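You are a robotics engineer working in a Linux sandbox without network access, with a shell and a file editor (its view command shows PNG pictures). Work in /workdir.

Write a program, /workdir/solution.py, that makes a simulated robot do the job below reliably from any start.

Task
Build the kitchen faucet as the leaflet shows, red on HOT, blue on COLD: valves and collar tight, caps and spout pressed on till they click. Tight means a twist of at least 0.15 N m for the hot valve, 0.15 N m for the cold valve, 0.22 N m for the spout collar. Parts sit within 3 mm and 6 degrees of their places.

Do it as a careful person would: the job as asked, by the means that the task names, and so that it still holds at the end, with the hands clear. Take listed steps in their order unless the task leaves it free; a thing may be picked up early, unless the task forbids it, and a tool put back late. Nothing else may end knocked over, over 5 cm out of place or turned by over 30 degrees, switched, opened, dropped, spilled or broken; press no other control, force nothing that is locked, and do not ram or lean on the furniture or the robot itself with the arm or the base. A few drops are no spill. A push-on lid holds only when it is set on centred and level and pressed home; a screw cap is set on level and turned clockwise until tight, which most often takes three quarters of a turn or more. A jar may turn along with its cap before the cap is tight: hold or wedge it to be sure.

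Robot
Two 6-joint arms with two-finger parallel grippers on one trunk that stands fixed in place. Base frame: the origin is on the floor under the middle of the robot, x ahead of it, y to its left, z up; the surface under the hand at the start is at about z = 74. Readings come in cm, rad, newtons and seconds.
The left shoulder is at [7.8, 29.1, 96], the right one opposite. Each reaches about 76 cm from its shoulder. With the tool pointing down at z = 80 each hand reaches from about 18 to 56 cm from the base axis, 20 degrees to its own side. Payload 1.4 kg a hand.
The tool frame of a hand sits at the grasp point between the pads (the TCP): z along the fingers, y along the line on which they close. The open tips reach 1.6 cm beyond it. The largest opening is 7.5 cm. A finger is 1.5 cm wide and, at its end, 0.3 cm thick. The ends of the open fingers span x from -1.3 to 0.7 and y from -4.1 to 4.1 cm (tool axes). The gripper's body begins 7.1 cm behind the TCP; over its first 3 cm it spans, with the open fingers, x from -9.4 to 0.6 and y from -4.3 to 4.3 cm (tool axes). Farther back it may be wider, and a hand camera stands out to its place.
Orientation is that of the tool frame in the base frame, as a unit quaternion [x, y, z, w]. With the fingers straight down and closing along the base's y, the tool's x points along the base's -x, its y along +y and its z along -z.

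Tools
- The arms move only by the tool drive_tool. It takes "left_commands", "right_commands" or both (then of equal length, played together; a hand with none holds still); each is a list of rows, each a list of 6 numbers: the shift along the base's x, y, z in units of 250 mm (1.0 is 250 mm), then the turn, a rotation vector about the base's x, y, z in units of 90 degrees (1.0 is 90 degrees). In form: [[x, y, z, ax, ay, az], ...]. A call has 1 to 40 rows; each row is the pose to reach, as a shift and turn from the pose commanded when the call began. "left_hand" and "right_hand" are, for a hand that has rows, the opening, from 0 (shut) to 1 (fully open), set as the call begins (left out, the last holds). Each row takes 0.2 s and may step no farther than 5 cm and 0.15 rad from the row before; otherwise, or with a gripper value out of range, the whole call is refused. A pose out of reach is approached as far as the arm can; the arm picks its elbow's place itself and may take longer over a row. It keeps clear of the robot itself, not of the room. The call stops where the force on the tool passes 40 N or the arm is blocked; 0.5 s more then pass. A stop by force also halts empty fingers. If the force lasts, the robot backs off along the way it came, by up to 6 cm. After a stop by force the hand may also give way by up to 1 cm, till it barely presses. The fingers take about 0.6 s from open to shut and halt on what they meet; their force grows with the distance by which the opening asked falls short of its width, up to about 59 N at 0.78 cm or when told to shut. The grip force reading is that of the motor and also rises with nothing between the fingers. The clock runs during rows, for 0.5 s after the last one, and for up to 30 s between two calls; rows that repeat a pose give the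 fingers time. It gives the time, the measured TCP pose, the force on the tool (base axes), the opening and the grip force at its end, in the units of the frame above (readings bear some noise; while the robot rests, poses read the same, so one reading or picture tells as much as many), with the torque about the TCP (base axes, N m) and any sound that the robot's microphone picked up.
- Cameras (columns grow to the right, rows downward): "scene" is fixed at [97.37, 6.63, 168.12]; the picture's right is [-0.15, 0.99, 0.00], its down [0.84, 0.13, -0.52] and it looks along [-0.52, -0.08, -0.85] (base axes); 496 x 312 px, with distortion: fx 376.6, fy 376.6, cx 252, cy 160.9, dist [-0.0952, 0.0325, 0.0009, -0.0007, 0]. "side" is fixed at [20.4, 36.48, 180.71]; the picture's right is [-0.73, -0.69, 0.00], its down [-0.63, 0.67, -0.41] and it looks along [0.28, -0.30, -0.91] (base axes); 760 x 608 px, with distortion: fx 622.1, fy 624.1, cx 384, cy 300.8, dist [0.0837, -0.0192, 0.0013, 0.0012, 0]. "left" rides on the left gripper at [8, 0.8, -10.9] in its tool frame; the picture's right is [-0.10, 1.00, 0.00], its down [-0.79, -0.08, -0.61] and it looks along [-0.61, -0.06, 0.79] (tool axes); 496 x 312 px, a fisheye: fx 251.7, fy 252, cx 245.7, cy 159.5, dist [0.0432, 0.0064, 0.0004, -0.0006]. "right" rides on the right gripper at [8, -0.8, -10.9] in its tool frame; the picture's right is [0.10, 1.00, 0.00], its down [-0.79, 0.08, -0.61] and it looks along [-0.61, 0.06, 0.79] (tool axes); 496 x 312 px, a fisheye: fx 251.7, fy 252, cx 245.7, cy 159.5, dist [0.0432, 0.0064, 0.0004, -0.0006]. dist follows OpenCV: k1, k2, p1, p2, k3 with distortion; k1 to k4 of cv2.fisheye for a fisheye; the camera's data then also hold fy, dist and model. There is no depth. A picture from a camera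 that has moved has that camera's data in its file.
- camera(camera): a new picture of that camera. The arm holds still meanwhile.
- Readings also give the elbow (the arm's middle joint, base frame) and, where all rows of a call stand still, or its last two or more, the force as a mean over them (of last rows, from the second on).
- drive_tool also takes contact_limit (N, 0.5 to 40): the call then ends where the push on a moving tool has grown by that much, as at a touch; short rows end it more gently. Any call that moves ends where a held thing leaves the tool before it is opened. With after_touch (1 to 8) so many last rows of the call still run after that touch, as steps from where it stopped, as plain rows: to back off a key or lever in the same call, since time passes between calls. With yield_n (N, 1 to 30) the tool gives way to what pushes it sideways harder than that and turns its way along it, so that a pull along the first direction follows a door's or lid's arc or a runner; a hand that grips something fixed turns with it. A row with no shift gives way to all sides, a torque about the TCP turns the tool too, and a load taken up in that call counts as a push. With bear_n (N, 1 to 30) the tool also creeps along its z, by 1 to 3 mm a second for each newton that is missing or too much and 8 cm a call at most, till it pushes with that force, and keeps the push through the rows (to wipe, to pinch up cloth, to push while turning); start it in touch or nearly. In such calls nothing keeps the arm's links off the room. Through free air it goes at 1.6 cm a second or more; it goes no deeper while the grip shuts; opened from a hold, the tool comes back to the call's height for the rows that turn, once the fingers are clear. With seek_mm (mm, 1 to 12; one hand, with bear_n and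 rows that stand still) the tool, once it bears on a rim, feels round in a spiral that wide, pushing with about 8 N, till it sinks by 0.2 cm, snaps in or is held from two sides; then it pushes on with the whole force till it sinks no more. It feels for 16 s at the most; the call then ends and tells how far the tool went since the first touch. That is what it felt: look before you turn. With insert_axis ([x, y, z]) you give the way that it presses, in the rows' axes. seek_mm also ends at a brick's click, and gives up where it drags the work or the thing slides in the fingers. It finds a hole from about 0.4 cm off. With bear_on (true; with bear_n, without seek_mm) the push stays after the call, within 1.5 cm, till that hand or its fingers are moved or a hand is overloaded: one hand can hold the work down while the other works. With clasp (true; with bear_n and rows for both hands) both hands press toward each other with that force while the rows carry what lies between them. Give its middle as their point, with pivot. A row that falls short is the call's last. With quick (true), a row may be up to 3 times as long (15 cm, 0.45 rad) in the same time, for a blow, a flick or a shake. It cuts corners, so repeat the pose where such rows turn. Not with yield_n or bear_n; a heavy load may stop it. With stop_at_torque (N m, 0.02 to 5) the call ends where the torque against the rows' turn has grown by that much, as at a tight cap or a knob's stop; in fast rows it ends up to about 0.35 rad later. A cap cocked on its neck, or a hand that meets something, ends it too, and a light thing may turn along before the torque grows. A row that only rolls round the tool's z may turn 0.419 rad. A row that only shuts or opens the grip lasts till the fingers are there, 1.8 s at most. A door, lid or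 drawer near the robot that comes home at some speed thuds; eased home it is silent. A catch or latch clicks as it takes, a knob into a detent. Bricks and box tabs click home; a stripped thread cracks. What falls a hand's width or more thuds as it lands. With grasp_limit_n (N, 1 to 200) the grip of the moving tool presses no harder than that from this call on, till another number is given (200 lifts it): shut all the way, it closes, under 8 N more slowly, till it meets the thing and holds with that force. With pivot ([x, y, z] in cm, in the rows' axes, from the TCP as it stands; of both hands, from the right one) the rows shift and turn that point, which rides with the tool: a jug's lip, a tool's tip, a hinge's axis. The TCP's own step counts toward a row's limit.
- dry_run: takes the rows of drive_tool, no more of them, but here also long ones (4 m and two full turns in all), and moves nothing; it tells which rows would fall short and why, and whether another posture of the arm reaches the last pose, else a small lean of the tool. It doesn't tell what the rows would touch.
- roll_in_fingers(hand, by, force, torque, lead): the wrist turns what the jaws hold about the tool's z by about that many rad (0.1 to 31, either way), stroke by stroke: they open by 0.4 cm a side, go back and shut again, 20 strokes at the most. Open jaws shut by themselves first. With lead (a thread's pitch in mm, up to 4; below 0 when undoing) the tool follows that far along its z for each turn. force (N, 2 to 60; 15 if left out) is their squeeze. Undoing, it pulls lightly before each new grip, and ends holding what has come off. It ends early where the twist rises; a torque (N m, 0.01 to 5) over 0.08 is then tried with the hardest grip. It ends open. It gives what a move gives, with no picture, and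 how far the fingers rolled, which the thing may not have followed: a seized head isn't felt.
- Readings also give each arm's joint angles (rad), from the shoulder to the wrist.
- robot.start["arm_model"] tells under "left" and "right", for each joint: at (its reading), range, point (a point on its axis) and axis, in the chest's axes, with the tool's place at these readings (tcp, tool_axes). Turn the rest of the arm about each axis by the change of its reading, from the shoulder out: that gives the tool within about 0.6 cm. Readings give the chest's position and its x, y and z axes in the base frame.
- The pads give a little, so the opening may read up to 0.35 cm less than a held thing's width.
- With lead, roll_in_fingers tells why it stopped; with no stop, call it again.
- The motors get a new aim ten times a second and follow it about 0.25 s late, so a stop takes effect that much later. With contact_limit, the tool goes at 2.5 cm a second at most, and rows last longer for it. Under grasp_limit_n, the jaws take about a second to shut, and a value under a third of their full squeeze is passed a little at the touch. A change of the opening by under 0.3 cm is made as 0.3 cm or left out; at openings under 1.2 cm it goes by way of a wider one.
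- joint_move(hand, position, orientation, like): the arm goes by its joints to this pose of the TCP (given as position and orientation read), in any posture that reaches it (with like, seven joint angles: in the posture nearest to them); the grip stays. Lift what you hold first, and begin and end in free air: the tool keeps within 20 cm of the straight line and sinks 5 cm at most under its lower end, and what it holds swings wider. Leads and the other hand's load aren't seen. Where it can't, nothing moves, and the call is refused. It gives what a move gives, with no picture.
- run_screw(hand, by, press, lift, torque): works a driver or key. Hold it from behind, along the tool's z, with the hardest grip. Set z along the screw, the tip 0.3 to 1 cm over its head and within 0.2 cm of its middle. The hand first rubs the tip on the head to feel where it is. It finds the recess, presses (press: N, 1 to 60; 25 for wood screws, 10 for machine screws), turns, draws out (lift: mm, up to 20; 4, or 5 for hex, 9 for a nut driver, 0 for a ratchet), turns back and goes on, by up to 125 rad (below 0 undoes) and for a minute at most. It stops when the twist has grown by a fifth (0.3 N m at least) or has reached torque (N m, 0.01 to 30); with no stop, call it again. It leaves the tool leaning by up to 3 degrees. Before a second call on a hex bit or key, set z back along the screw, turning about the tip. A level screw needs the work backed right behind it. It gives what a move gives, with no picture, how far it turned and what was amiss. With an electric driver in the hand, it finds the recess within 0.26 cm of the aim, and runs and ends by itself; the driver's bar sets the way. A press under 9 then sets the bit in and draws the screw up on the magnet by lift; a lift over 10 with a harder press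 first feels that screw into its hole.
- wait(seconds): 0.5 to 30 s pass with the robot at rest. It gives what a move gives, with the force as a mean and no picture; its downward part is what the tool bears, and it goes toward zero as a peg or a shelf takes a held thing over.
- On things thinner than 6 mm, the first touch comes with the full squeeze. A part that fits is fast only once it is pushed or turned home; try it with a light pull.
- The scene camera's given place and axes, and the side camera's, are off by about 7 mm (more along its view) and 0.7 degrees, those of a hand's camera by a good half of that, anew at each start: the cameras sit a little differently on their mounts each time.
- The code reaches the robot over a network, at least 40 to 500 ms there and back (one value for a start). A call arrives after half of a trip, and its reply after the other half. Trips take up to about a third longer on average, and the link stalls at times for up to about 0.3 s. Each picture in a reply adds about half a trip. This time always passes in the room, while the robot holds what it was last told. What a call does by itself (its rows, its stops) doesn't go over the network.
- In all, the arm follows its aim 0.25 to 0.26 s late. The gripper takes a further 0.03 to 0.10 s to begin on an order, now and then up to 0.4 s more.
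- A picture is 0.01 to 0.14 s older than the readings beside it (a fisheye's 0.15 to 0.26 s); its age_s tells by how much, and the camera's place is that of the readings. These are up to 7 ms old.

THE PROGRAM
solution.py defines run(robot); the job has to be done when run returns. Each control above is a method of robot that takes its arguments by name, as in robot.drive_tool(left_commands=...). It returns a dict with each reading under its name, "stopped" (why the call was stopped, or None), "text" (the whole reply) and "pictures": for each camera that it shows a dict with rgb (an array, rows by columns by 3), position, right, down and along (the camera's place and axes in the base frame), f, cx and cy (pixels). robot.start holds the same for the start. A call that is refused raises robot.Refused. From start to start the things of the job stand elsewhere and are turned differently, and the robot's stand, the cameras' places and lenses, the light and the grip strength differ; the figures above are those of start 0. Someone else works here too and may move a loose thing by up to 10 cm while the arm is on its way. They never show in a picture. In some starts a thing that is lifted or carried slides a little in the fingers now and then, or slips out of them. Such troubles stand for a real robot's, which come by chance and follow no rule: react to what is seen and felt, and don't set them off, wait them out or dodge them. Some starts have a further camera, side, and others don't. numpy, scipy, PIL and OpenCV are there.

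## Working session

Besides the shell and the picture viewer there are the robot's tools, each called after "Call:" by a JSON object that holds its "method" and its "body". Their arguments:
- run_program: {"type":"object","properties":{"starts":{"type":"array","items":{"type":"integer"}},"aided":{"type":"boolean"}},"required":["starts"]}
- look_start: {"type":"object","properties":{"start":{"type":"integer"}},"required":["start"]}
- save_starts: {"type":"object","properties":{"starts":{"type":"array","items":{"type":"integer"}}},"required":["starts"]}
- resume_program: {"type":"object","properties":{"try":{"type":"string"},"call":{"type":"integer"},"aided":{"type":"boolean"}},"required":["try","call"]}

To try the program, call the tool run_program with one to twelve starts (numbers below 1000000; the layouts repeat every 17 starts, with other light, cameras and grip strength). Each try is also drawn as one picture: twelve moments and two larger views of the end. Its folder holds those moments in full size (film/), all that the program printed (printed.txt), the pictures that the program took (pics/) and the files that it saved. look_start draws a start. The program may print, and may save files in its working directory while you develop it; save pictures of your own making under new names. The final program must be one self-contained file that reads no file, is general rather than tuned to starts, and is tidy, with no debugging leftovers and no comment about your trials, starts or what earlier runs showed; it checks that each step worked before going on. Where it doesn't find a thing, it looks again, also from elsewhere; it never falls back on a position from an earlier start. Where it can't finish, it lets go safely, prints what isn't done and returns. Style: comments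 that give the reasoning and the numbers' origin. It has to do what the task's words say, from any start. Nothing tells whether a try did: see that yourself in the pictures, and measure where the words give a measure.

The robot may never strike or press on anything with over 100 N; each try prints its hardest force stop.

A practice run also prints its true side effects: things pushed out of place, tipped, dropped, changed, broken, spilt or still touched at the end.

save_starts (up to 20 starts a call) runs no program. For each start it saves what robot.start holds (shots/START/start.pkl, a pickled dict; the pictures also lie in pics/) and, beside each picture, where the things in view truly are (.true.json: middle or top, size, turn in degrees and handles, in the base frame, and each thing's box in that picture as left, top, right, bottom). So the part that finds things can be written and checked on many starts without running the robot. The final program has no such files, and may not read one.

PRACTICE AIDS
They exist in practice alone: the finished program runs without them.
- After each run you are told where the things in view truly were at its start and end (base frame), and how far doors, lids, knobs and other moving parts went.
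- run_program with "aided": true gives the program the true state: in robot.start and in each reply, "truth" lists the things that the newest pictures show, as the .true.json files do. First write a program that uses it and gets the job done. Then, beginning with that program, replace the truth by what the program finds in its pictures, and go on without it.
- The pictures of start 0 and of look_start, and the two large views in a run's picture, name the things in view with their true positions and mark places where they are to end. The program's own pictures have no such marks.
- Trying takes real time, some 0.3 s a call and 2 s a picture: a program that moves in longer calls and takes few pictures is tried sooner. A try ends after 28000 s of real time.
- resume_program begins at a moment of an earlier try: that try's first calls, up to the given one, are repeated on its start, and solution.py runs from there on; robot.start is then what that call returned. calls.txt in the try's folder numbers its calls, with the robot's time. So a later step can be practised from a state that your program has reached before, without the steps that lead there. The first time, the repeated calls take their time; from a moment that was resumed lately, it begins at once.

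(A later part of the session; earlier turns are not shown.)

```bash
cd /workdir; cat src/10_geo.py src/20_arm.py src/30_plan.py
```

```text
import contextlib
import copy
import functools
import itertools
import math
from collections import Counter

import cv2
import numpy as np
from scipy import ndimage
from scipy.optimize import least_squares
from scipy.spatial.transform import Rotation

TABLE = 74.0
UP = np.array([0.0, 0.0, 1.0])
X, Y, Z = 0, 1, 2


# ------------------------------------------------------------------ poses
# A pose is a 4 x 4 matrix. Most helpers also take stacks of them.

def unit(v):
    v = np.asarray(v, float)
    return v / (np.linalg.norm(v, axis=-1, keepdims=True) + 1e-12)


def shift(x=0.0, y=0.0, z=0.0):
    x, y, z = np.broadcast_arrays(x, y, z)
    T = np.tile(np.eye(4), x.shape + (1, 1))
    T[..., 0, 3], T[..., 1, 3], T[..., 2, 3] = x, y, z
    return T


def spin(axis, angle):
    angle = np.asarray(angle, float)
    T = np.tile(np.eye(4), angle.shape + (1, 1))
    i, j = (axis + 1) % 3, (axis + 2) % 3
    T[..., i, i] = T[..., j, j] = np.cos(angle)
    T[..., j, i], T[..., i, j] = np.sin(angle), -np.sin(angle)
    return T


def frame(position, rotvec=(0.0, 0.0, 0.0)):
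    T = shift(*position)
    T[:3, :3] = cv2.Rodrigues(np.array(rotvec, float))[0]
    return T


def place_of(T):
    return T[..., :3, 3]


def rotvec_between(A, B):
    """The turn, about the base's axes, that takes pose A to pose B."""
    return Rotation.from_matrix(B[..., :3, :3] @ np.swapaxes(A[..., :3, :3], -1, -2)).as_rotvec()


def angle_between(A, B):
    return np.arccos(np.clip(((A[..., :3, :3] * B[..., :3, :3]).sum((-1, -2)) - 1) / 2, -1, 1))


def inverse(T):
    return np.linalg.inv(T)


def carry(T, points):
    """Points given in frame T, in the frame that T is given in."""
    return np.asarray(points, float) @ np.swapaxes(T[..., :3, :3], -1, -2) + (
        T[:3, 3] if T.ndim == 2 else T[..., None, :3, 3])


def moved(T, step, rotvec=(0.0, 0.0, 0.0)):
    """Pose T shifted along, and turned in place about, the base's axes."""
    return frame(place_of(T) + step, rotvec) @ shift(*-place_of(T)) @ T


def raised(T, height):
    return shift(z=height) @ T


def backed(T, way):
    """Tool pose T drawn back along its fingers."""
    return T @ shift(z=-way)


def wrap(angle, period=2 * math.pi):
    return (angle + period / 2) % period - period / 2


def heading(v):
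    return math.atan2(v[1], v[0])


def distance(a, b):
    return float(np.linalg.norm(np.asarray(a, float) - b))


DOWN = np.diag([-1.0, 1.0, -1.0, 1.0])


def pointing(azimuth, tilt):
    """Tool with its fingers down, leaning by tilt toward azimuth, camera on the other side."""
    return spin(Z, azimuth) @ spin(Y, -np.asarray(tilt, float)) @ DOWN


# ------------------------------------------------------------------ arm geometry
# Lengths and ranges are those of robot.start["arm_model"], without its dummy joint.

SIDES = {"left": 1.0, "right": -1.0}
JOINT_RANGE = np.array([[-2.583, 3.019], [-1.536, 2.059], [0.035, 3.054],
                        [-1.536, 1.536], [0.035, 3.107], [-2.059, 2.059]])
UPPER_ARM, FOREARM, FOREARM_BEND = 26.4, math.hypot(24.5, 6.0), math.atan2(6.0, 24.5)
WRIST_LINK = 7.4
WRIST_TO_TCP = np.array([4.4, 0.0, 16.63])


def arm_base(side):
    return np.array([6.0, 30.0 * side, 96.0])


def forearm_link(side, q):
    """Frame of the forearm, at the elbow."""
    return (shift(*arm_base(side)) @ spin(Z, -side * q[..., 0]) @ shift(2.0) @ spin(Y, q[..., 1])
            @ shift(z=UPPER_ARM) @ spin(Y, q[..., 2] - math.pi / 2))


def wrist_link(side, q):
    """Frame of the link between the wrist's pitch and yaw joints, at the yaw joint."""
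    return forearm_link(side, q) @ shift(24.5, 0.0, 6.0) @ spin(Y, q[..., 3] - math.pi / 2) @ shift(z=-WRIST_LINK)


def forward(side, q):
    return (wrist_link(side, q) @ spin(X, side * (q[..., 4] - math.pi / 2))
            @ spin(Z, side * q[..., 5]) @ DOWN @ shift(*WRIST_TO_TCP))


def solve_joints(side, T):
    """Elbow-up joint angles for tool pose T, and how many cm the arm could still stretch."""
    wrist = place_of(T) - T[..., :3, :3] @ WRIST_TO_TCP - arm_base(side)
    azimuth = np.arctan2(wrist[..., 1], wrist[..., 0])
    hand = spin(Z, -azimuth) @ T @ DOWN
    yaw = -np.arcsin(np.clip(hand[..., 1, 2], -1, 1))
    pitch = np.arctan2(hand[..., 0, 2], hand[..., 2, 2])
    rest = spin(X, -yaw) @ spin(Y, -pitch) @ hand
    roll = np.arctan2(rest[..., 1, 0], rest[..., 0, 0])
    out = np.hypot(wrist[..., 0], wrist[..., 1]) - 2.0 + WRIST_LINK * np.sin(pitch)
    up = wrist[..., 2] + WRIST_LINK * np.cos(pitch)
    span = np.hypot(out, up)
    bend = np.arccos(np.clip((span ** 2 - UPPER_ARM ** 2 - FOREARM ** 2) / (2 * UPPER_ARM * FOREARM), -1, 1))
    shoulder = np.arctan2(out, up) - np.arctan2(FOREARM * np.sin(bend), UPPER_ARM + FOREARM * np.cos(bend))
    elbow = bend + FOREARM_BEND
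    q = np.stack([-side * azimuth, shoulder, elbow, pitch - shoulder - elbow + math.pi,
                  side * yaw + math.pi / 2, side * roll], -1)
    return q, UPPER_ARM + FOREARM - span


# ------------------------------------------------------------------ moving an arm

FULL_OPENING = 7.5
# Set-up errors of an arm, as one vector: joint zero offsets (degrees), sag of the joints
# under the arm's weight (degrees at full lever), shift (cm) and turn (degrees) of its camera.
OFFSETS, SAG, CAMERA_SHIFT, CAMERA_TURN = slice(0, 6), slice(6, 10), slice(10, 13), slice(13, 16)
ERROR_SPREAD = np.r_[[1.5] * 6, [0.4] * 4, 0.25, 0.25, 0.45, [0.4] * 3]


def joint_errors(q, errors):
    """True minus read joint angles."""
    upper = q[..., 1]
    fore = upper + q[..., 2] - math.pi / 2
    hand = fore + q[..., 3] - math.pi / 2
    # Horizontal levers (cm) of the three links, weighted by the mass that each joint bears.
    r1, r2, r3 = UPPER_ARM * np.sin(upper), 24.5 * np.cos(fore) + 6 * np.sin(fore), -12 * np.sin(hand)
    load = np.stack([(r1 + 0.7 * r2 + 0.3 * r3) / 30, (r2 + 0.5 * r3) / 25, r3 / 12,
                     np.cos(q[..., 4]) * np.cos(hand)], -1)
    degrees = errors[OFFSETS] + np.zeros_like(q)
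    degrees[..., 1:5] += errors[SAG] * load
    return np.radians(degrees)


class Setback(Exception):
    """Something didn't go as planned, and the step has to be taken up anew."""


class Rig:
    """Makes the robot's calls and keeps its latest readings."""

    def __init__(self, robot):
        self.robot, self.readings, self.clicks = robot, robot.start, 0

    def call(self, name, **arguments):
        try:
            reply = getattr(self.robot, name)(**arguments)
        except self.robot.Refused as refusal:
            raise Setback(f"a call was refused: {refusal}") from refusal
        if "clock" in reply:
            self.readings = reply
        self.clicks += any("heard" in line and ("snap" in line or "click" in line) for line in reply["text"].splitlines())
        return reply


class Arm:
    """One arm. Its methods take and give true poses; the readings' errors are dealt with here."""

    def __init__(self, rig, name):
        self.rig, self.name, self.side = rig, name, SIDES[name]
        self.errors, self.fingertips = np.zeros(len(ERROR_SPREAD)), None
        self.aim = self.read_pose()          # the pose last commanded, as the robot reckons it
        self.opening = self.width
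        self.held = None                     # the part in the hand, with its pose in the tool frame
        self.slipped = False                 # whether that part has been felt to leave it
        camera = rig.robot.start["pictures"][name]
        axes = np.array([camera["right"], camera["down"], camera["along"]], float).T
        self.given_mount = inverse(self.aim) @ frame(camera["position"], Rotation.from_matrix(axes).as_rotvec())

    def reading(self, what):
        return self.rig.readings[f"{self.name}_{what}"]

    def read_pose(self):
        return frame(self.reading("position"), Rotation.from_quat(self.reading("orientation")).as_rotvec())

    def to_true(self, T):
        q = solve_joints(self.side, T)[0]
        return forward(self.side, q + joint_errors(q, self.errors))

    def to_read(self, T):
        q = solve_joints(self.side, T)[0]
        return forward(self.side, q - joint_errors(q, self.errors))

    @property
    def pose(self):
        return self.to_true(self.read_pose())

    @property
    def mount(self):
        """The camera's pose in the tool frame."""
        return self.given_mount @ frame(self.errors[CAMERA_SHIFT], np.radians(self.errors[CAMERA_TURN]))

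    @property
    def width(self):
        return self.reading("gripper_width")

    def holding(self):
        """The held part, where it is in the room."""
        return Thing(self.held.shape, self.pose @ self.held.pose)

    def room(self, T):
        """How far (rad) poses are from the arm's limits; 10 cm of stretch count as one rad."""
        q, stretch = solve_joints(self.side, T)
        q = q - joint_errors(q, self.errors)
        inside = np.minimum(q - JOINT_RANGE[:, 0], JOINT_RANGE[:, 1] - q).min(-1)
        return np.minimum(inside, stretch / 10)

    def rows(self, poses):
        steps = (place_of(poses) - place_of(self.aim)) / 25
        return np.c_[steps, rotvec_between(self.aim, poses) / (math.pi / 2)].tolist()

    def send(self, poses, opening=None, **how):
        """One drive_tool call through these read poses. Tells whether it got to the last."""
        how[f"{self.name}_commands"] = self.rows(poses)
        if opening is not None:
            self.opening = min(opening, FULL_OPENING)
            how[f"{self.name}_hand"] = self.opening / FULL_OPENING
        reply = self.rig.call("drive_tool", **how)
        if self.held is not None and "left the tool" in (reply["stopped"] or ""):
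            self.slipped = True
        # After a stop or a pose out of reach, the robot goes on from where it is.
        self.aim = self.read_pose() if reply["stopped"] or "out of reach" in reply["text"] else poses[-1]
        return not reply["stopped"] and distance(place_of(self.aim), place_of(poses[-1])) < 1.0

    def drive(self, goals, step=3.0, turn=0.12, rest=0, **how):
        """Go through the true poses in straight lines, by step cm and turn rad a row at most."""
        poses, last = [], self.aim
        for goal in self.to_read(np.reshape(goals, (-1, 4, 4))):
            way, about = place_of(goal) - place_of(last), rotvec_between(last, goal)
            count = max(1, math.ceil(max(np.linalg.norm(way) / step, np.linalg.norm(about) / turn)))
            poses += [moved(last, way * k / count, about * k / count) for k in range(1, count + 1)]
            last = goal
        poses = np.array(poses + [last] * rest)
        while len(poses):
            # A row's turn is counted from the call's start, so keep that under half a turn.
            too_far = np.linalg.norm(rotvec_between(self.aim, poses[:40]), axis=1) > 2.8
            count = int(np.argmax(too_far)) if too_far.any() else 40
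            if not self.send(poses[:count], **how):
                return False
            poses = poses[count:]
        return True

    def hold_still(self, rows, **how):
        return self.send(np.tile(self.aim, (rows, 1, 1)), **how)

    def nudge(self, way, about=(0.0, 0.0, 0.0), **how):
        """Move from the commanded pose, so that the joints' lag is kept as it is."""
        return self.drive(moved(self.to_true(self.aim), way, about), **how)

    def settle(self, goal, within=0.06):
        """Take out the millimetres by which the sticking joints rest off their aim, sideways
        above all. Tells whether the hand is then at the goal, or something holds it off."""
        for _ in range(6):
            way, about = place_of(goal) - place_of(self.pose), rotvec_between(self.pose, goal)
            if np.linalg.norm(way * [1, 1, 0.4]) < within or distance(place_of(self.aim), place_of(self.read_pose())) > 0.9:
                break
            self.nudge(0.6 * way, 0.6 * about * (np.linalg.norm(about) > 0.015))
        return distance(place_of(self.pose), place_of(goal)) < 0.3


# ------------------------------------------------------------------ keeping clear

class Solid:
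    """A box, or a cylinder round its z, given by the pose of its middle and its half sizes."""

    def __init__(self, pose, half, is_round=False):
        self.pose, self.half, self.is_round = pose, np.array(half, float), is_round

    def beyond(self, points):
        """How far the points lie outside along each of its axes."""
        x, y, z = np.abs(self.pose[:3, :3].T @ points.reshape(-1, 3).T - (place_of(self.pose) @ self.pose[:3, :3])[:, None])
        x, y = (np.sqrt(x * x + y * y), 0 * y) if self.is_round else (x, y)
        return [(way - half).reshape(points.shape[:-1]) for way, half in zip((x, y, z), self.half)]

    def gap(self, points):
        x, y, z = self.beyond(points)
        return np.sqrt(sum(np.maximum(way, 0) ** 2 for way in (x, y, z))) + np.minimum(np.maximum(np.maximum(x, y), z), 0)

    def contains(self, points):
        x, y, z = self.beyond(points)
        return (x < -0.05) & (y < -0.05) & (z < -0.05)

    def edges(self, eye, spacing):
        return np.zeros((0, 12))


def block(pose, half_x, half_y, low, high):
    return Solid(pose @ shift(z=(low + high) / 2), (half_x, half_y, (high - low) / 2))


def drum(pose, radius, low, high):
    return Solid(pose @ shift(z=(low + high) / 2), (radius, radius, (high - low) / 2), True)


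def placed(pose, solids):
    """Copies of the solids, carried by pose; none if there is no pose."""
    return [] if pose is None else [Solid(pose @ solid.pose, solid.half, solid.is_round) for solid in solids]


# The shelf that the arms stand on, and their shoulders, as the fixed cameras show them.
# The robot refuses to come within about 2 cm of the shelf.
PLATFORM = block(shift(3.5), 11.8, 44.0, 80.2, 86.1)
TRUNK = [Solid(PLATFORM.pose, PLATFORM.half + 1.5)] + [drum(shift(6.0, 30.0 * side), 6.0, 86.0, 104.0) for side in (-1, 1)]

# A finger is a triangular plate, as the hand's own camera shows it. Rows: tool z, x of its far
# edge, and how far its inner and its outer face lie beyond the pad (cm).
FINGER = np.array([[1.57, -0.41, 0.0, 0.27], [0.6, -1.26, 0.0, 0.45], [-0.45, -2.23, 0.04, 0.65],
                   [-1.2, -2.93, 0.09, 0.79], [-2.7, -4.33, 0.2, 1.44], [-4.5, -7.5, 0.3, 2.22],
                   [-5.3, -10.0, 0.3, 2.42], [-6.2, -10.0, 0.3, 2.43]])
FINGER_NEAR_EDGE = 0.67
TIP = FINGER[0, 0]


def hand_shape(side, opening):
    """The gripper as groups of balls (x, y, z, radius) in its tool frame: tips, fingers, body, camera."""
    rows = []
    for z, far, _, thick in FINGER:
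        across = np.linspace(far, FINGER_NEAR_EDGE, 2 + int(-far / 1.6))
        rows.append([(x, sign * (opening / 2 + thick), z, 0) for x in across for sign in (-1, 1)]
                    + [(x, sign * opening / 2, z, 0) for x in across[[0, -1]] for sign in (-1, 1)])
    body = [(x, y, -8.3, 1.3) for x in np.linspace(-8.4, -0.6, 5) for y in (-3.1, -1, 1, 3.1)]
    motor = [(-4.4, 0, z, 3.0) for z in (-11, -14, -17, -20)]
    camera = [(x, 0.4 * side, -12, 0.6) for x in (0, 2, 4, 6)] + [(8.7, 0.8 * side, -11.8, 1.7)]
    return [np.array(group, float) for group in (rows[0], rows[1], sum(rows[2:5], []), sum(rows[5:], body), motor, camera)]


WRIST_BALLS = np.array([[3.0, 0, 0, 3.4], [6.0, 0, 0, 3.4], [4.0, 0, 4.0, 3.4], [0, 0, 7.4, 4.5]])
FOREARM_BALLS = np.array([[0.0, 0, 0, 4.5]] + [[x, 0, 6.0, 3.5] for x in (6, 10, 14, 18, 22)])


def arm_solids(side, tool):
    """An arm at this tool pose as an obstacle, with the 2 cm that the robot keeps between its arms."""
    q = solve_joints(side, tool)[0]
    return [block(tool @ shift(-3.0), 6.0, 6.5, -7.0, 3.0), block(tool @ shift(0.5), 12.0, 6.3, -15.0, -5.0),
            drum(tool @ shift(-4.4), 5.0, -25.0, -7.0), block(wrist_link(side, q) @ shift(2.5), 9.0, 5.5, -5.5, 13.0),
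            block(forearm_link(side, q) @ shift(11.0), 17.0, 5.5, -2.0, 11.5)]


def gaps(arm, poses, opening, solids, load=None):
    """Least distance, up to 3 cm, of the arm and its load (balls in the tool frame) to each solid, at each pose.

    The fingers' ends are meant to come close to things, so their distances count severalfold."""
    q = solve_joints(arm.side, poses)[0]
    groups = [(poses, balls, scale) for balls, scale in zip(hand_shape(arm.side, opening), (3.5, 2, 1, 1, 1, 1))]
    groups += [(wrist_link(arm.side, q), WRIST_BALLS, 1), (forearm_link(arm.side, q), FOREARM_BALLS, 1)]
    groups += [] if load is None else [(poses, load, 1)]
    result = np.full((len(poses), len(solids)), 3.0)
    for frames, balls, scale in groups:
        middle = balls[:, :3].mean(0)
        size = (np.linalg.norm(balls[:, :3] - middle, axis=1) + balls[:, 3]).max()
        middles = carry(frames, [middle])[:, 0]
        for k, solid in enumerate(solids):
            near = solid.gap(middles) < size + 3 / scale
            if near.any():
                gap = (solid.gap(carry(frames[near], balls[:, :3])) - balls[:, 3]).min(1)
                result[near, k] = np.minimum(result[near, k], gap * scale)
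    return result


def strain(arm, poses, opening, solids, margin=1.2):
    """What speaks against each pose: 0 if all is margin away, some units if tight, infinite if out of reach."""
    room = arm.room(poses)
    cost = np.full(room.shape, np.inf)
    able = room > 0.04
    gap = gaps(arm, poses[able], opening, solids)
    cost[able] = ((np.maximum(margin - gap, 0) ** 2).sum(1) + 20 * np.maximum(0.3 - gap, 0).sum(1)
                  + 10 * np.maximum(0.3 - room[able], 0) ** 2)
    return cost


def route(arm, start, goal, solids, load=None):
    """Poses from start to goal: up, across by the joints and down, as low as is clear.

    Where that isn't enough the arm is drawn in as well. Also tells how much room is lacking (cm)."""
    def joints_at(T, height, reach):
        out = place_of(T)[:2] - arm_base(arm.side)[:2]
        inward = -unit(out) * max(0.0, np.linalg.norm(out) - reach)
        q = solve_joints(arm.side, shift(*inward, max(0.0, height - T[2, 3])) @ T)[0]
        return np.clip(q, *(JOINT_RANGE + [0.06, -0.06]).T + joint_errors(q, arm.errors))

    ends = solve_joints(arm.side, np.array([start, goal]))[0]
    best = None
    for reach, height in [(reach, height) for reach in (99, 40, 28) for height in (0, 85, 89, 93, 98, 104, 112)]:
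        corners = [ends[0], joints_at(start, height, reach), joints_at(goal, height, reach), ends[1]]
        legs = [np.linspace(a, b, 2 + int(np.abs(b - a).max() / 0.04))[1:] for a, b in zip(corners, corners[1:])]
        poses = forward(arm.side, np.concatenate(legs))
        gap = gaps(arm, np.r_[poses, [start, goal]], arm.opening, solids, load)
        # The ends may be tight; the need for room grows with the distance from them.
        needs = [np.minimum(tight, 0.5) + 0.3 * (np.linalg.norm(place_of(poses) - place_of(T), axis=1)
                                                 + 10 * angle_between(T, poses))[:, None] for T, tight in zip((start, goal), gap[-2:])]
        lack = (np.minimum(np.minimum(*needs), 2.2) - gap[:-2]).max()
        if best is None or lack < best[1] - 0.1:
            best = poses, lack
        if lack < 0.1:
            break
    return thinned(start, best[0]), best[1]


def thinned(start, poses):
    """Leave out poses while the steps stay under 3.4 cm and 0.135 rad, which one row can do."""
    kept, last = [], start
    for pose, following in zip(poses, poses[1:]):
        if distance(place_of(last), place_of(following)) > 3.4 or angle_between(last, following) > 0.135:
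            kept.append(pose)
            last = pose
    return np.array(kept + [poses[-1]])
```

```bash
cd /workdir; cat src/60_scene.py src/70_crew.py
```

```text
# ------------------------------------------------------------------ the scene

# The faucet is screwed to the table, so the table's edges, the walls at its left and back and
# the counter at its right are measured from it.
TABLE_TOP = block(shift(7.0), 34.5, 48.5, 70.0, TABLE)
SURROUNDINGS = [block(shift(y=69.5), 80, 20, 0, 200), block(shift(63.0), 20, 80, 0, 200),
                block(shift(y=-77.0), 80, 20, 0, 92)]
FAUCET_STEPS = [block(np.eye(4), 5, 15, TABLE, BLOCK_TOP), DECK]
FAUCET_PIPES = [drum(pipe.pose, pipe.corners[1, 0], DECK_TOP, pipe.corners[:, 1].max()) for pipe in PIPES]
FAUCET_BRACKETS = block(np.eye(4), 1.3, 17.6, TABLE, 75.0)
BOARD_TOP = 75.0
SOCKET = shift(6.4, -3.0)
SPOUT_BOARD = [block(np.eye(4), 10, 7.5, TABLE, BOARD_TOP), drum(SOCKET, 1.5, BOARD_TOP, 77.2),
               block(shift(-5.8, 4.3), 2.3, 1.5, BOARD_TOP, 75.6)]
VALVE_BOARD = [block(np.eye(4), 4, 7, TABLE, BOARD_TOP)] + [drum(shift(y=y), 0.3, BOARD_TOP, 76.4) for y in (-3.5, 3.5)]
# The leaflet is an A3 sheet that leans back from its lower edge.
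LEAFLET_LEAN = math.radians(27)
LEAFLET = Solid(shift(z=TABLE) @ spin(Y, LEAFLET_LEAN) @ shift(4.0, 0, 14.85), (4.0, 21.0, 14.85))
UNDER_LEAFLET = block(shift(15.0), 15, 21, 0, 1)
LEAFLET_PATTERN = np.concatenate(
    [patch(0, 20.5, TABLE + up, TOP, -0.25, at=(up * math.tan(LEAFLET_LEAN) + 0.3, 0)) for up in (0.5, 2.0, 4.0, 8.0)]
    + [patch(0.75, 20.5, TABLE, TOP, 0.7, at=(-1.25, 0))]
    + [patch(0.5, 0.75, TABLE + 0.5, TOP, 0.15, at=(0.5, y)) for y in (-22.25, 22.25)])
HALF_TURN = np.radians(np.arange(-90, 90, 3))


def over(solids, places, margin=0.0):
    """Which places (x, y) lie over or under one of the solids, or within margin of that."""
    points = np.concatenate([places[..., :2], 0 * places[..., :1]], -1)
    result = np.zeros(places.shape[:-1], bool)
    for solid in solids:
        result |= Solid(solid.pose, (*solid.half[:2], 1000), solid.is_round).gap(points) < margin
    return result


def board_pattern(board):
    half_x, half_y = board[0].half[:2]
    return np.r_[patch(half_x - 0.25, half_y - 0.25, BOARD_TOP, WOOD, 1.0),
                 patch(half_x + 1.5, half_y + 1.5, BOARD_TOP, WOOD, -0.8, hole=(half_x + 0.4, half_y + 0.4))]


def band_colour(valve):
    """How red (above 0) or blue (below 0) the pictures of its fits show a valve's band."""
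    total = 0
    for fit in valve.fits:
        facing = heading(carry(inverse(fit.pose), place_of(fit.picture.pose))) + np.linspace(-0.9, 0.9, 7)
        band = [(0.97 * math.cos(angle), 0.97 * math.sin(angle), z) for angle in facing for z in (2.85, 3.05, 3.25)]
        total = total + np.sort(sample(fit.picture.materials, fit.picture.project(carry(fit.pose, band))), 0)[-10:].mean(0)
    return (total[RED] - total[BLUE]) / len(valve.fits)


class Scene:
    """Where the faucet, the boards, the leaflet and the parts are."""

    def __init__(self, faucet_pose):
        self.faucet, self.hot_is_left = Thing(FAUCET, faucet_pose), True
        self.spout_board = self.valve_board = self.leaflet = None
        self.loose, self.built = [], []
        self.lost = []       # parts that have gone from where they were last known to be

    def find_hot_side(self, pictures):
        """A red band round its foot marks the HOT seat, a blue one the COLD."""
        ring = np.array([(1.65 * math.cos(angle), 1.65 * math.sin(angle), z)
                         for angle in np.arange(0, 6.2, 0.3) for z in (78.5, 78.7, 78.9)])
        redness = 0
        for picture, side in itertools.product(pictures, (1, -1)):
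            shares = sample(picture.materials, picture.project(carry(self.faucet.pose @ shift(y=side * SEAT_Y), ring))).sum(0)
            redness += side * (shares[RED] - shares[BLUE])
        self.hot_is_left = redness >= 0

    def front(self):
        """The faucet's frame, turned so that HOT is toward y and the spout toward -x."""
        return self.faucet.pose @ spin(Z, 0.0 if self.hot_is_left else math.pi)

    def whole(self):
        """The faucet with the parts that are built in."""
        parts = [Thing(part.shape, inverse(self.faucet.pose) @ part.pose) for part in self.built]
        return Thing(Shape(FAUCET.pieces + parts, FAUCET.middle, FAUCET.size), self.faucet.pose)

    def missing(self):
        """The kinds of the parts that are neither built in nor known to be somewhere."""
        return list((Counter(PARTS) - Counter(part.shape for part in self.loose + self.built)).elements())

    def rested(self, part):
        """The part tilted into its nearest rest, unless it leans on something."""
        axis = part.pose[:3, 2]
        lean = min((math.acos(rest[2, 2]) - math.acos(np.clip(axis[2], -1, 1)) for rest in part.shape.rests), key=abs)
        if abs(lean) < 0.15 and part.shape is not SPOUT and np.ptp(self.ground(carry(part.pose, part.shape.body))) == 0:
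            part.pose = frame(part.middle, lean * unit(np.cross(UP, axis))) @ shift(*-part.middle) @ part.pose
        return part

    def on_faucet(self, solids):
        return placed(self.faucet.pose, solids)

    def fixtures(self):
        return (self.on_faucet(FAUCET_STEPS + FAUCET_PIPES + [FAUCET_BRACKETS] + SURROUNDINGS) + placed(self.leaflet, [LEAFLET])
                + placed(self.spout_board, SPOUT_BOARD) + placed(self.valve_board, VALVE_BOARD))

    def hiding(self):
        """The larger things that a part may be hidden behind."""
        return (self.on_faucet(FAUCET_STEPS + FAUCET_PIPES) + placed(self.leaflet, [LEAFLET])
                + placed(self.spout_board, SPOUT_BOARD[1:2]) + [PLATFORM] + self.built)

    def trust(self, eye, points):
        """Hidden points tell nothing; those seen against anything but the table or a board, little."""
        ground = eye + (points - eye) * ((eye[2] - TABLE) / (eye[2] - points[:, 2:]))
        calm = over(self.on_faucet([TABLE_TOP]), ground, -0.5) & ~hidden(eye, ground, self.hiding())
        trust = np.ones(len(points))
        trust[~calm] = 0.15 * ~hidden(eye, points[~calm], self.hiding())
        return trust

    def ground(self, places):
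        """The height of what a part would rest on at these places."""
        height = np.full(places.shape[:-1], TABLE)
        for solid in (placed(self.spout_board, SPOUT_BOARD[:1]) + placed(self.valve_board, VALVE_BOARD[:1])
                      + self.on_faucet(FAUCET_STEPS)):
            height[over([solid], places)] = solid.pose[2, 3] + solid.half[2]
        return height

    def table_span(self):
        return carry(self.faucet.pose, [(-29, -50, 0), (32, 50, 0)])[:, :2]

    def free_table(self, pictures):
        """An overview of the table, and which of its places a board or the leaflet may be at."""
        steps = self.on_faucet(FAUCET_STEPS)
        view = Overview(pictures, *self.table_span(), trust=lambda eye, points: ~hidden(eye, points, steps))
        return view, over(self.on_faucet([TABLE_TOP]), view.grid, -3) & ~over(steps, view.grid, 3)

    def find_spout_board(self, view, free):
        board = view.best(board_pattern(SPOUT_BOARD), HALF_TURN, free, 0.55)
        self.spout_board = self.spout_board if board is None else board

    def find_fixtures(self, pictures):
        """Find the boards and the leaflet. Their patterns score about 0.85 where they are."""
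        view, free = self.free_table(pictures)
        self.find_spout_board(view, free)
        free &= ~over(placed(self.spout_board, SPOUT_BOARD), view.grid, 3)
        self.valve_board = view.best(board_pattern(VALVE_BOARD), HALF_TURN, free, 0.5)
        free &= over(self.on_faucet([block(shift(26.0), 20, 50, 0, 1)]), view.grid)
        self.leaflet = view.best(LEAFLET_PATTERN, HALF_TURN / 2, free, 0.6)

    def guesses(self, pictures, kinds, span, most):
        """Parts at rest in the places whose colours suit each kind best."""
        view = Overview(pictures, *span, ground=self.ground, trust=self.trust)
        anywhere = (over(self.on_faucet([TABLE_TOP]), view.grid, 0.5) & ~over(self.on_faucet(FAUCET_PIPES), view.grid, 0.5)
                    ) * np.where(over(self.on_faucet([DECK, FAUCET_BRACKETS]), view.grid, 1.0), 0.5, 1.0)
        guesses = []
        for kind in dict.fromkeys(kinds):
            # The leaflet's edge looks like chrome, but no part's middle comes that close to it.
            odds = anywhere * ~over(placed(self.leaflet, [UNDER_LEAFLET]), view.grid, 0.4 * np.ptp(kind.body[:, 1]))
            for rest in kind.rests:
                pattern, yaws = kind.pattern(rest), kind.yaws(rest)
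                scores = np.array([view.match(pattern, yaw) for yaw in yaws]) * odds
                best = scores.max(0)
                peaks = np.argwhere((best == ndimage.maximum_filter(best, 17)) & (best > 0.08))
                for i, j in sorted(peaks.tolist(), key=lambda peak: -best[tuple(peak)])[:most]:
                    place = shift(*view.grid[i, j], view.ground[i, j]) @ spin(Z, yaws[scores[:, i, j].argmax()])
                    guesses.append(Thing(kind, place @ rest))
                    if kind is COLLAR and abs(rest[2, 2]) < 0.5:      # only its edges tell end from end
                        guesses.append(Thing(kind, place @ spin(Z, math.pi) @ rest))
        if SPOUT in kinds and self.spout_board is not None:     # its chrome hardly shows, but its socket is known
            guesses += [Thing(SPOUT, self.spout_board @ spin(Z, yaw) @ raised(SOCKET, BOARD_TOP)) for yaw in (0, math.pi)]
        return guesses

    def examined(self, guess, pictures):
        """The guess as the three pictures that show it best make it out, with a rating of about
        1 if it is right and under 0.6 if it is wrong."""
        kind, hiding = guess.shape, self.hiding()
        points = carry(guess.pose, kind.body[::len(kind.body) // 40])
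        worth = [(sample(p.free, p.project(points)) * ~hidden(place_of(p.pose), points, hiding)).mean() ** 2
                 / distance(place_of(p.pose), guess.middle) for p in pictures]
        pictures = [pictures[k] for k in np.argsort(worth)[::-1][:3] if worth[k] > 0.4 * max(worth)]
        shifts, turns = (0.6, 0.6, 0.15), (0.03, 0.03, 0.15)
        first = guess.fit(pictures[0], shifts, turns, hiding) if pictures else None
        if first is None or first.support < 0.45 * kind.usual:
            return guess
        part = guess.located(pictures, spread_of(shifts, turns), hiding)
        if np.ptp(self.ground(points)) > 0 and part.support > 0.3 * kind.usual:      # it may lean on a step
            leaning = part.located(pictures, spread_of(0.4, 0.2), hiding)
            part = leaning if leaning.support > 1.05 * part.support else part
        part.rating = part.support / kind.usual
        if kind in (HOT_VALVE, COLD_VALVE) and part.fits:
            part.rating *= ramp(band_colour(part) * (1 if kind is HOT_VALVE else -1), -0.05, 0.08)
        return self.rested(part)

    def find_parts(self, pictures, span):
        """Add the best rated parts of the missing kinds to the loose ones, no two in one place."""
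        parts = [self.examined(guess, pictures) for guess in self.guesses(pictures, self.missing(), span, 6)]
        for part in sorted(parts, key=lambda part: -part.rating):
            if part.rating > 0.55 and part.shape in self.missing() and not any(overlap(part, other) for other in self.built):
                rivals = [other for other in self.loose if overlap(part, other)]
                if all(other.shape is not part.shape and other.rating < part.rating for other in rivals):
                    self.loose = [other for other in self.loose if other not in rivals] + [part]
        self.lost = [part for part in self.lost if part.shape in self.missing()]


def overlap(one, two):
    """Whether two parts would fill the same room."""
    return any(b.contains(carry(a.pose, a.shape.body[::7])).mean() > 0.08 for a, b in ((one, two), (two, one))) \
        or distance(one.middle, two.middle) < 1.2


# ------------------------------------------------------------------ moving and looking

def parked(arm):
    """A pose high at the arm's own side, out of the other arm's way."""
    return shift(25.0, 33.0 * arm.side, 103.0) @ pointing(0, 0.15)


class Crew:
    """Both arms in the room: it moves them clear of everything known, and looks with their cameras."""

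    def __init__(self, robot):
        self.rig = Rig(robot)
        self.arms = [Arm(self.rig, name) for name in SIDES]
        self.scene = None
        self.unseen = []         # room to stay out of until it has been looked at

    def other(self, arm):
        return self.arms[arm is self.arms[0]]

    def things(self):
        """Everything that stands on the table or beside it."""
        if self.scene is None:
            return self.unseen + TRUNK
        return self.unseen + TRUNK + self.scene.fixtures() + solids_of(self.scene.loose + self.scene.built)

    def solids(self, arm, other_parked=False):
        other = self.other(arm)
        table = block(np.eye(4), 200, 200, 0, TABLE)
        held = [] if other.held is None else solids_of([other.holding()])
        return self.things() + [table] + held + arm_solids(other.side, parked(other) if other_parked else other.pose)

    def insist(self, arrived):
        if not arrived:
            raise Setback(self.rig.readings["stopped"] or "a pose was out of reach")

    def go(self, arm, goal, **how):
        load = None
        if arm.held is not None:
            points = carry(arm.held.pose, HANDLING[arm.held.shape].points[::3])
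            load = np.c_[points, np.full(len(points), 0.3)]
        poses, lack = route(arm, arm.pose, goal, self.solids(arm), load)
        if lack > 2.0:
            raise Setback("no clear way was found")
        if not arm.drive(poses, step=3.6, turn=0.14, **how):
            reason = self.rig.readings["stopped"]
            arm.nudge(2.0 * UP, step=1.0)      # off whatever it has met
            raise Setback(reason or "a pose was out of reach")

    def park(self, arm):
        if distance(place_of(arm.pose), place_of(parked(arm))) > 5:
            self.go(arm, parked(arm))

    def look(self, arm):
        return Picture(arm, self.rig.call("camera", camera=arm.name)["pictures"][arm.name])

    def viewpoint_for(self, arm, points, slant, away, azimuth=0.0, unlike=(), hiding=(), solids=()):
        """The best tool pose to see these points from, and what speaks against it.

        slant, away and azimuth (counted from the arm's own direction to them) are wishes;
        the view should differ from those of the pictures in unlike."""
        target = np.mean(points, axis=0)
        turns, slants, aways = (v.ravel() for v in np.meshgrid(
            np.arange(-2.0, 2.01, 0.2), np.arange(0, 1.35, 0.11), away * np.array([0.85, 1, 1.25, 1.55])))
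        tools = viewpoint(arm, target, heading(target - arm_base(arm.side)) + turns, slants, aways[:, None])
        eyes = place_of(tools @ arm.mount)
        costs = (slants - slant) ** 2 + 0.25 * (turns - azimuth) ** 2 + 4 * np.log(aways / away) ** 2
        for picture in unlike:
            costs += 2 * np.exp(-((unit(eyes - target) - unit(place_of(picture.pose) - target)) ** 2).sum(1) / 0.6 ** 2)
        costs += strain(arm, tools, arm.opening, self.solids(arm) + list(solids), 3.0)
        hiding = list(hiding) + ([] if self.scene is None else self.scene.hiding())
        best = np.argsort(costs)[:150]
        costs[best] += [5 * hidden(eye, points, hiding).mean() for eye in eyes[best]]
        k = best[np.argmin(costs[best])]
        return tools[k], costs[k]

    def look_at(self, arm, points, slant, away, **wishes):
        """A picture of these points, or None if the arm finds no place to take it from."""
        tool, cost = self.viewpoint_for(arm, np.reshape(points, (-1, 3)), slant, away, **wishes)
        if cost > 12:
            return None
        self.go(arm, tool, **({} if arm.held else {"opening": FULL_OPENING}))
        return self.look(arm)

    def try_looks(self, arm, views):
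        """Pictures for a list of look_at's arguments, leaving out those that can't be had."""
        self.park(self.other(arm))
        pictures = []
        for points, slant, away, wishes in views:
            try:
                pictures.append(self.look_at(arm, points, slant, away, **wishes))
            except Setback:
                continue
        return [picture for picture in pictures if picture is not None]

    # -------------------------------------------------------------- the first survey

    def survey(self):
        """Find the faucet, calibrate the arms on it, and find the fixtures and the parts."""
        # Until they are found, the spout (18 cm tall) and the wall at the left may be anywhere.
        self.unseen = [block(shift(60.0), 42, 60, 0, 91), block(shift(y=66.0), 100, 20, 0, 200), block(shift(88.0), 20, 60, 0, 102)]
        pictures = []
        for away, slant in ((33, 0.0), (38, 0.4), (33, 0.8)):
            for arm in self.arms:
                places = [(24, 32), (42, 34), (60, 34), (62, 6), (44, 6), (25, 4)]
                mine = self.try_looks(arm, [((x, y * arm.side, TABLE), slant, away, {}) for x, y in places])
                find_fingertips(arm, mine)
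                pictures += mine
            spotted = spot_faucet(pictures)
            fits = [fit for fit in (Thing(FAUCET, pose).fit(picture, 0.7, 0.05) for picture, pose in spotted) if fit.support > 0.45]
            if len({fit.picture.arm for fit in fits}) == len(self.arms):
                break
        else:
            raise Setback("the faucet wasn't found")
        self.scene = Scene(spotted[0][1])
        self.scene.faucet.fits = fits
        calibrate(self.scene.faucet)
        self.refine(pictures, (0.5,))

        # Views from all round make each joint's error show. The small parts are under 7 cm tall.
        self.unseen = [block(self.scene.faucet.pose, 40, 50, 0, 81)] + (
            self.unseen[:1] if self.scene.spout_board is None else [block(self.scene.spout_board, 11, 9, 0, 93)])
        views = [(0, -1.2, 0.5, 27), (6, -0.6, 0.2, 24), (-6, 0, 0.8, 26), (8, 0, 0.3, 20),
                 (6, 0.6, 0.7, 22), (0, 1.2, 0.3, 26), (3, 0.9, 0.1, 22), (0, -0.3, 0.5, 21)]
        for arm in self.arms[::-1]:
            pictures += self.try_looks(arm, [(carry(self.scene.faucet.pose, (0, y * arm.side, 79)), slant, away,
                                              {"azimuth": azimuth * arm.side}) for y, azimuth, slant, away in views])
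        self.refine(pictures, (0.4, 0.25, 0.15))
        self.scene.find_hot_side(pictures)
        self.scene.find_parts(pictures, self.scene.table_span())
        self.unseen = []
        if self.scene.missing():
            self.search(pictures)

    def refine(self, pictures, leeways):
        """Calibrate on the faucet anew, with each of these leeways (cm) for its fits, and find the fixtures."""
        faucet = self.scene.faucet
        for leeway in leeways:
            for picture in pictures:
                picture.reckon()
            fits = [faucet.fit(picture, leeway, leeway / 18) for picture in pictures]
            faucet.fits = [fit for fit in fits if fit.support > 0.45 and fit.count > 80]
            calibrate(faucet)
        for picture in pictures:
            picture.reckon()
        self.scene.find_fixtures(pictures)

    # -------------------------------------------------------------- looking for parts

    def scan(self, places, pictures, away):
        """Add pictures until each of the places shows well in about two, or is found to be hidden."""
        def worth(picture):
            eye = place_of(picture.pose)
            seen = sample(picture.free, picture.project(places)) * self.scene.trust(eye, places)
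            return seen * np.minimum((away / np.linalg.norm(places - eye, axis=1)) ** 3, 1)

        need = 1.5 - sum(worth(picture) for picture in pictures) + np.zeros(len(places))
        near = np.exp(-((places[:, None] - places) ** 2).sum(-1) / 10 ** 2)
        for arm in sorted(self.arms, key=lambda arm: arm.pose[2, 3]):
            mine = places[:, 1] * arm.side >= 0
            while (need[mine] > 0.3).any():
                k = np.argmax(near @ np.maximum(need, 0) * (need > 0.3) * mine)
                earlier = [picture for picture in pictures if worth(picture)[k] > 0.3]
                for picture in self.try_looks(arm, [(places[k], 0.3, 0.85 * away, {"unlike": earlier})]):
                    pictures.append(picture)
                    need -= worth(picture)
                need -= 0.8 * near[k] ** 3

    def search(self, pictures, near=None, reach=14.0, away=30.0):
        """Look over the table, or only within reach of a place, for the parts that are missing."""
        scene = self.scene
        places = carry(scene.faucet.pose, [(x, y, TABLE) for x in np.arange(-25, 24, 4.0) for y in np.arange(-46, 47, 4.0)])
        places[:, 2] = scene.ground(places) + 0.8
        wanted = ~over(placed(scene.leaflet, [UNDER_LEAFLET]), places)
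        span = scene.table_span()
        if near is not None:
            wanted &= np.linalg.norm(places[:, :2] - near[:2], axis=1) < reach
            span = near[:2] - reach - 4, near[:2] + reach + 4
        # A missing part may stand anywhere on the table, a lost one also where it was or 10 cm from there.
        self.unseen = [block(scene.faucet.pose, 40, 50, 0, 81)] + [
            drum(shift(*part.middle[:2]), part.shape.size + 10, 0, carry(part.pose, part.shape.body)[:, 2].max())
            for part in scene.lost]
        if SPOUT in scene.missing() and scene.spout_board is not None:
            self.unseen.append(block(scene.spout_board, 11, 9, 0, 93))
        try:
            self.scan(places[wanted], pictures, away)
        finally:
            self.unseen = []
        if SPOUT in scene.missing():
            scene.find_spout_board(*scene.free_table(pictures))
        scene.find_parts(pictures, span)

    def inspect(self, part, arm):
        """The loose part as close pictures of this arm show it, and those pictures."""
        kind, pictures, scene = part.shape, [], self.scene
        points = carry(part.pose, HANDLING[kind].points[::len(HANDLING[kind].points) // 8])
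        scene.loose.remove(part)
        others = list(scene.loose)
        scene.loose.append(part)
        for azimuth in (-0.5, 0.5, 0.0):
            wishes = {"azimuth": azimuth * arm.side, "unlike": pictures}
            pictures += self.try_looks(arm, [(points, 1.0 if kind is SPOUT else 0.45, 17 + 1.3 * kind.size, wishes)])
            if len(pictures) > 1:
                span = part.middle[:2] - kind.size - 4, part.middle[:2] + kind.size + 4
                found = [scene.examined(guess, pictures) for guess in [Thing(kind, part.pose)] + scene.guesses(pictures, [kind], span, 2)]
                seen = max(found, key=lambda seen: seen.rating * (not any(overlap(seen, other) for other in others + scene.built)))
                if seen.rating > 0.65:
                    scene.loose[-1] = seen
                    return seen, pictures
        scene.lost.append(scene.loose.pop())
        raise Setback(f"the {kind.name} isn't where it was")
```

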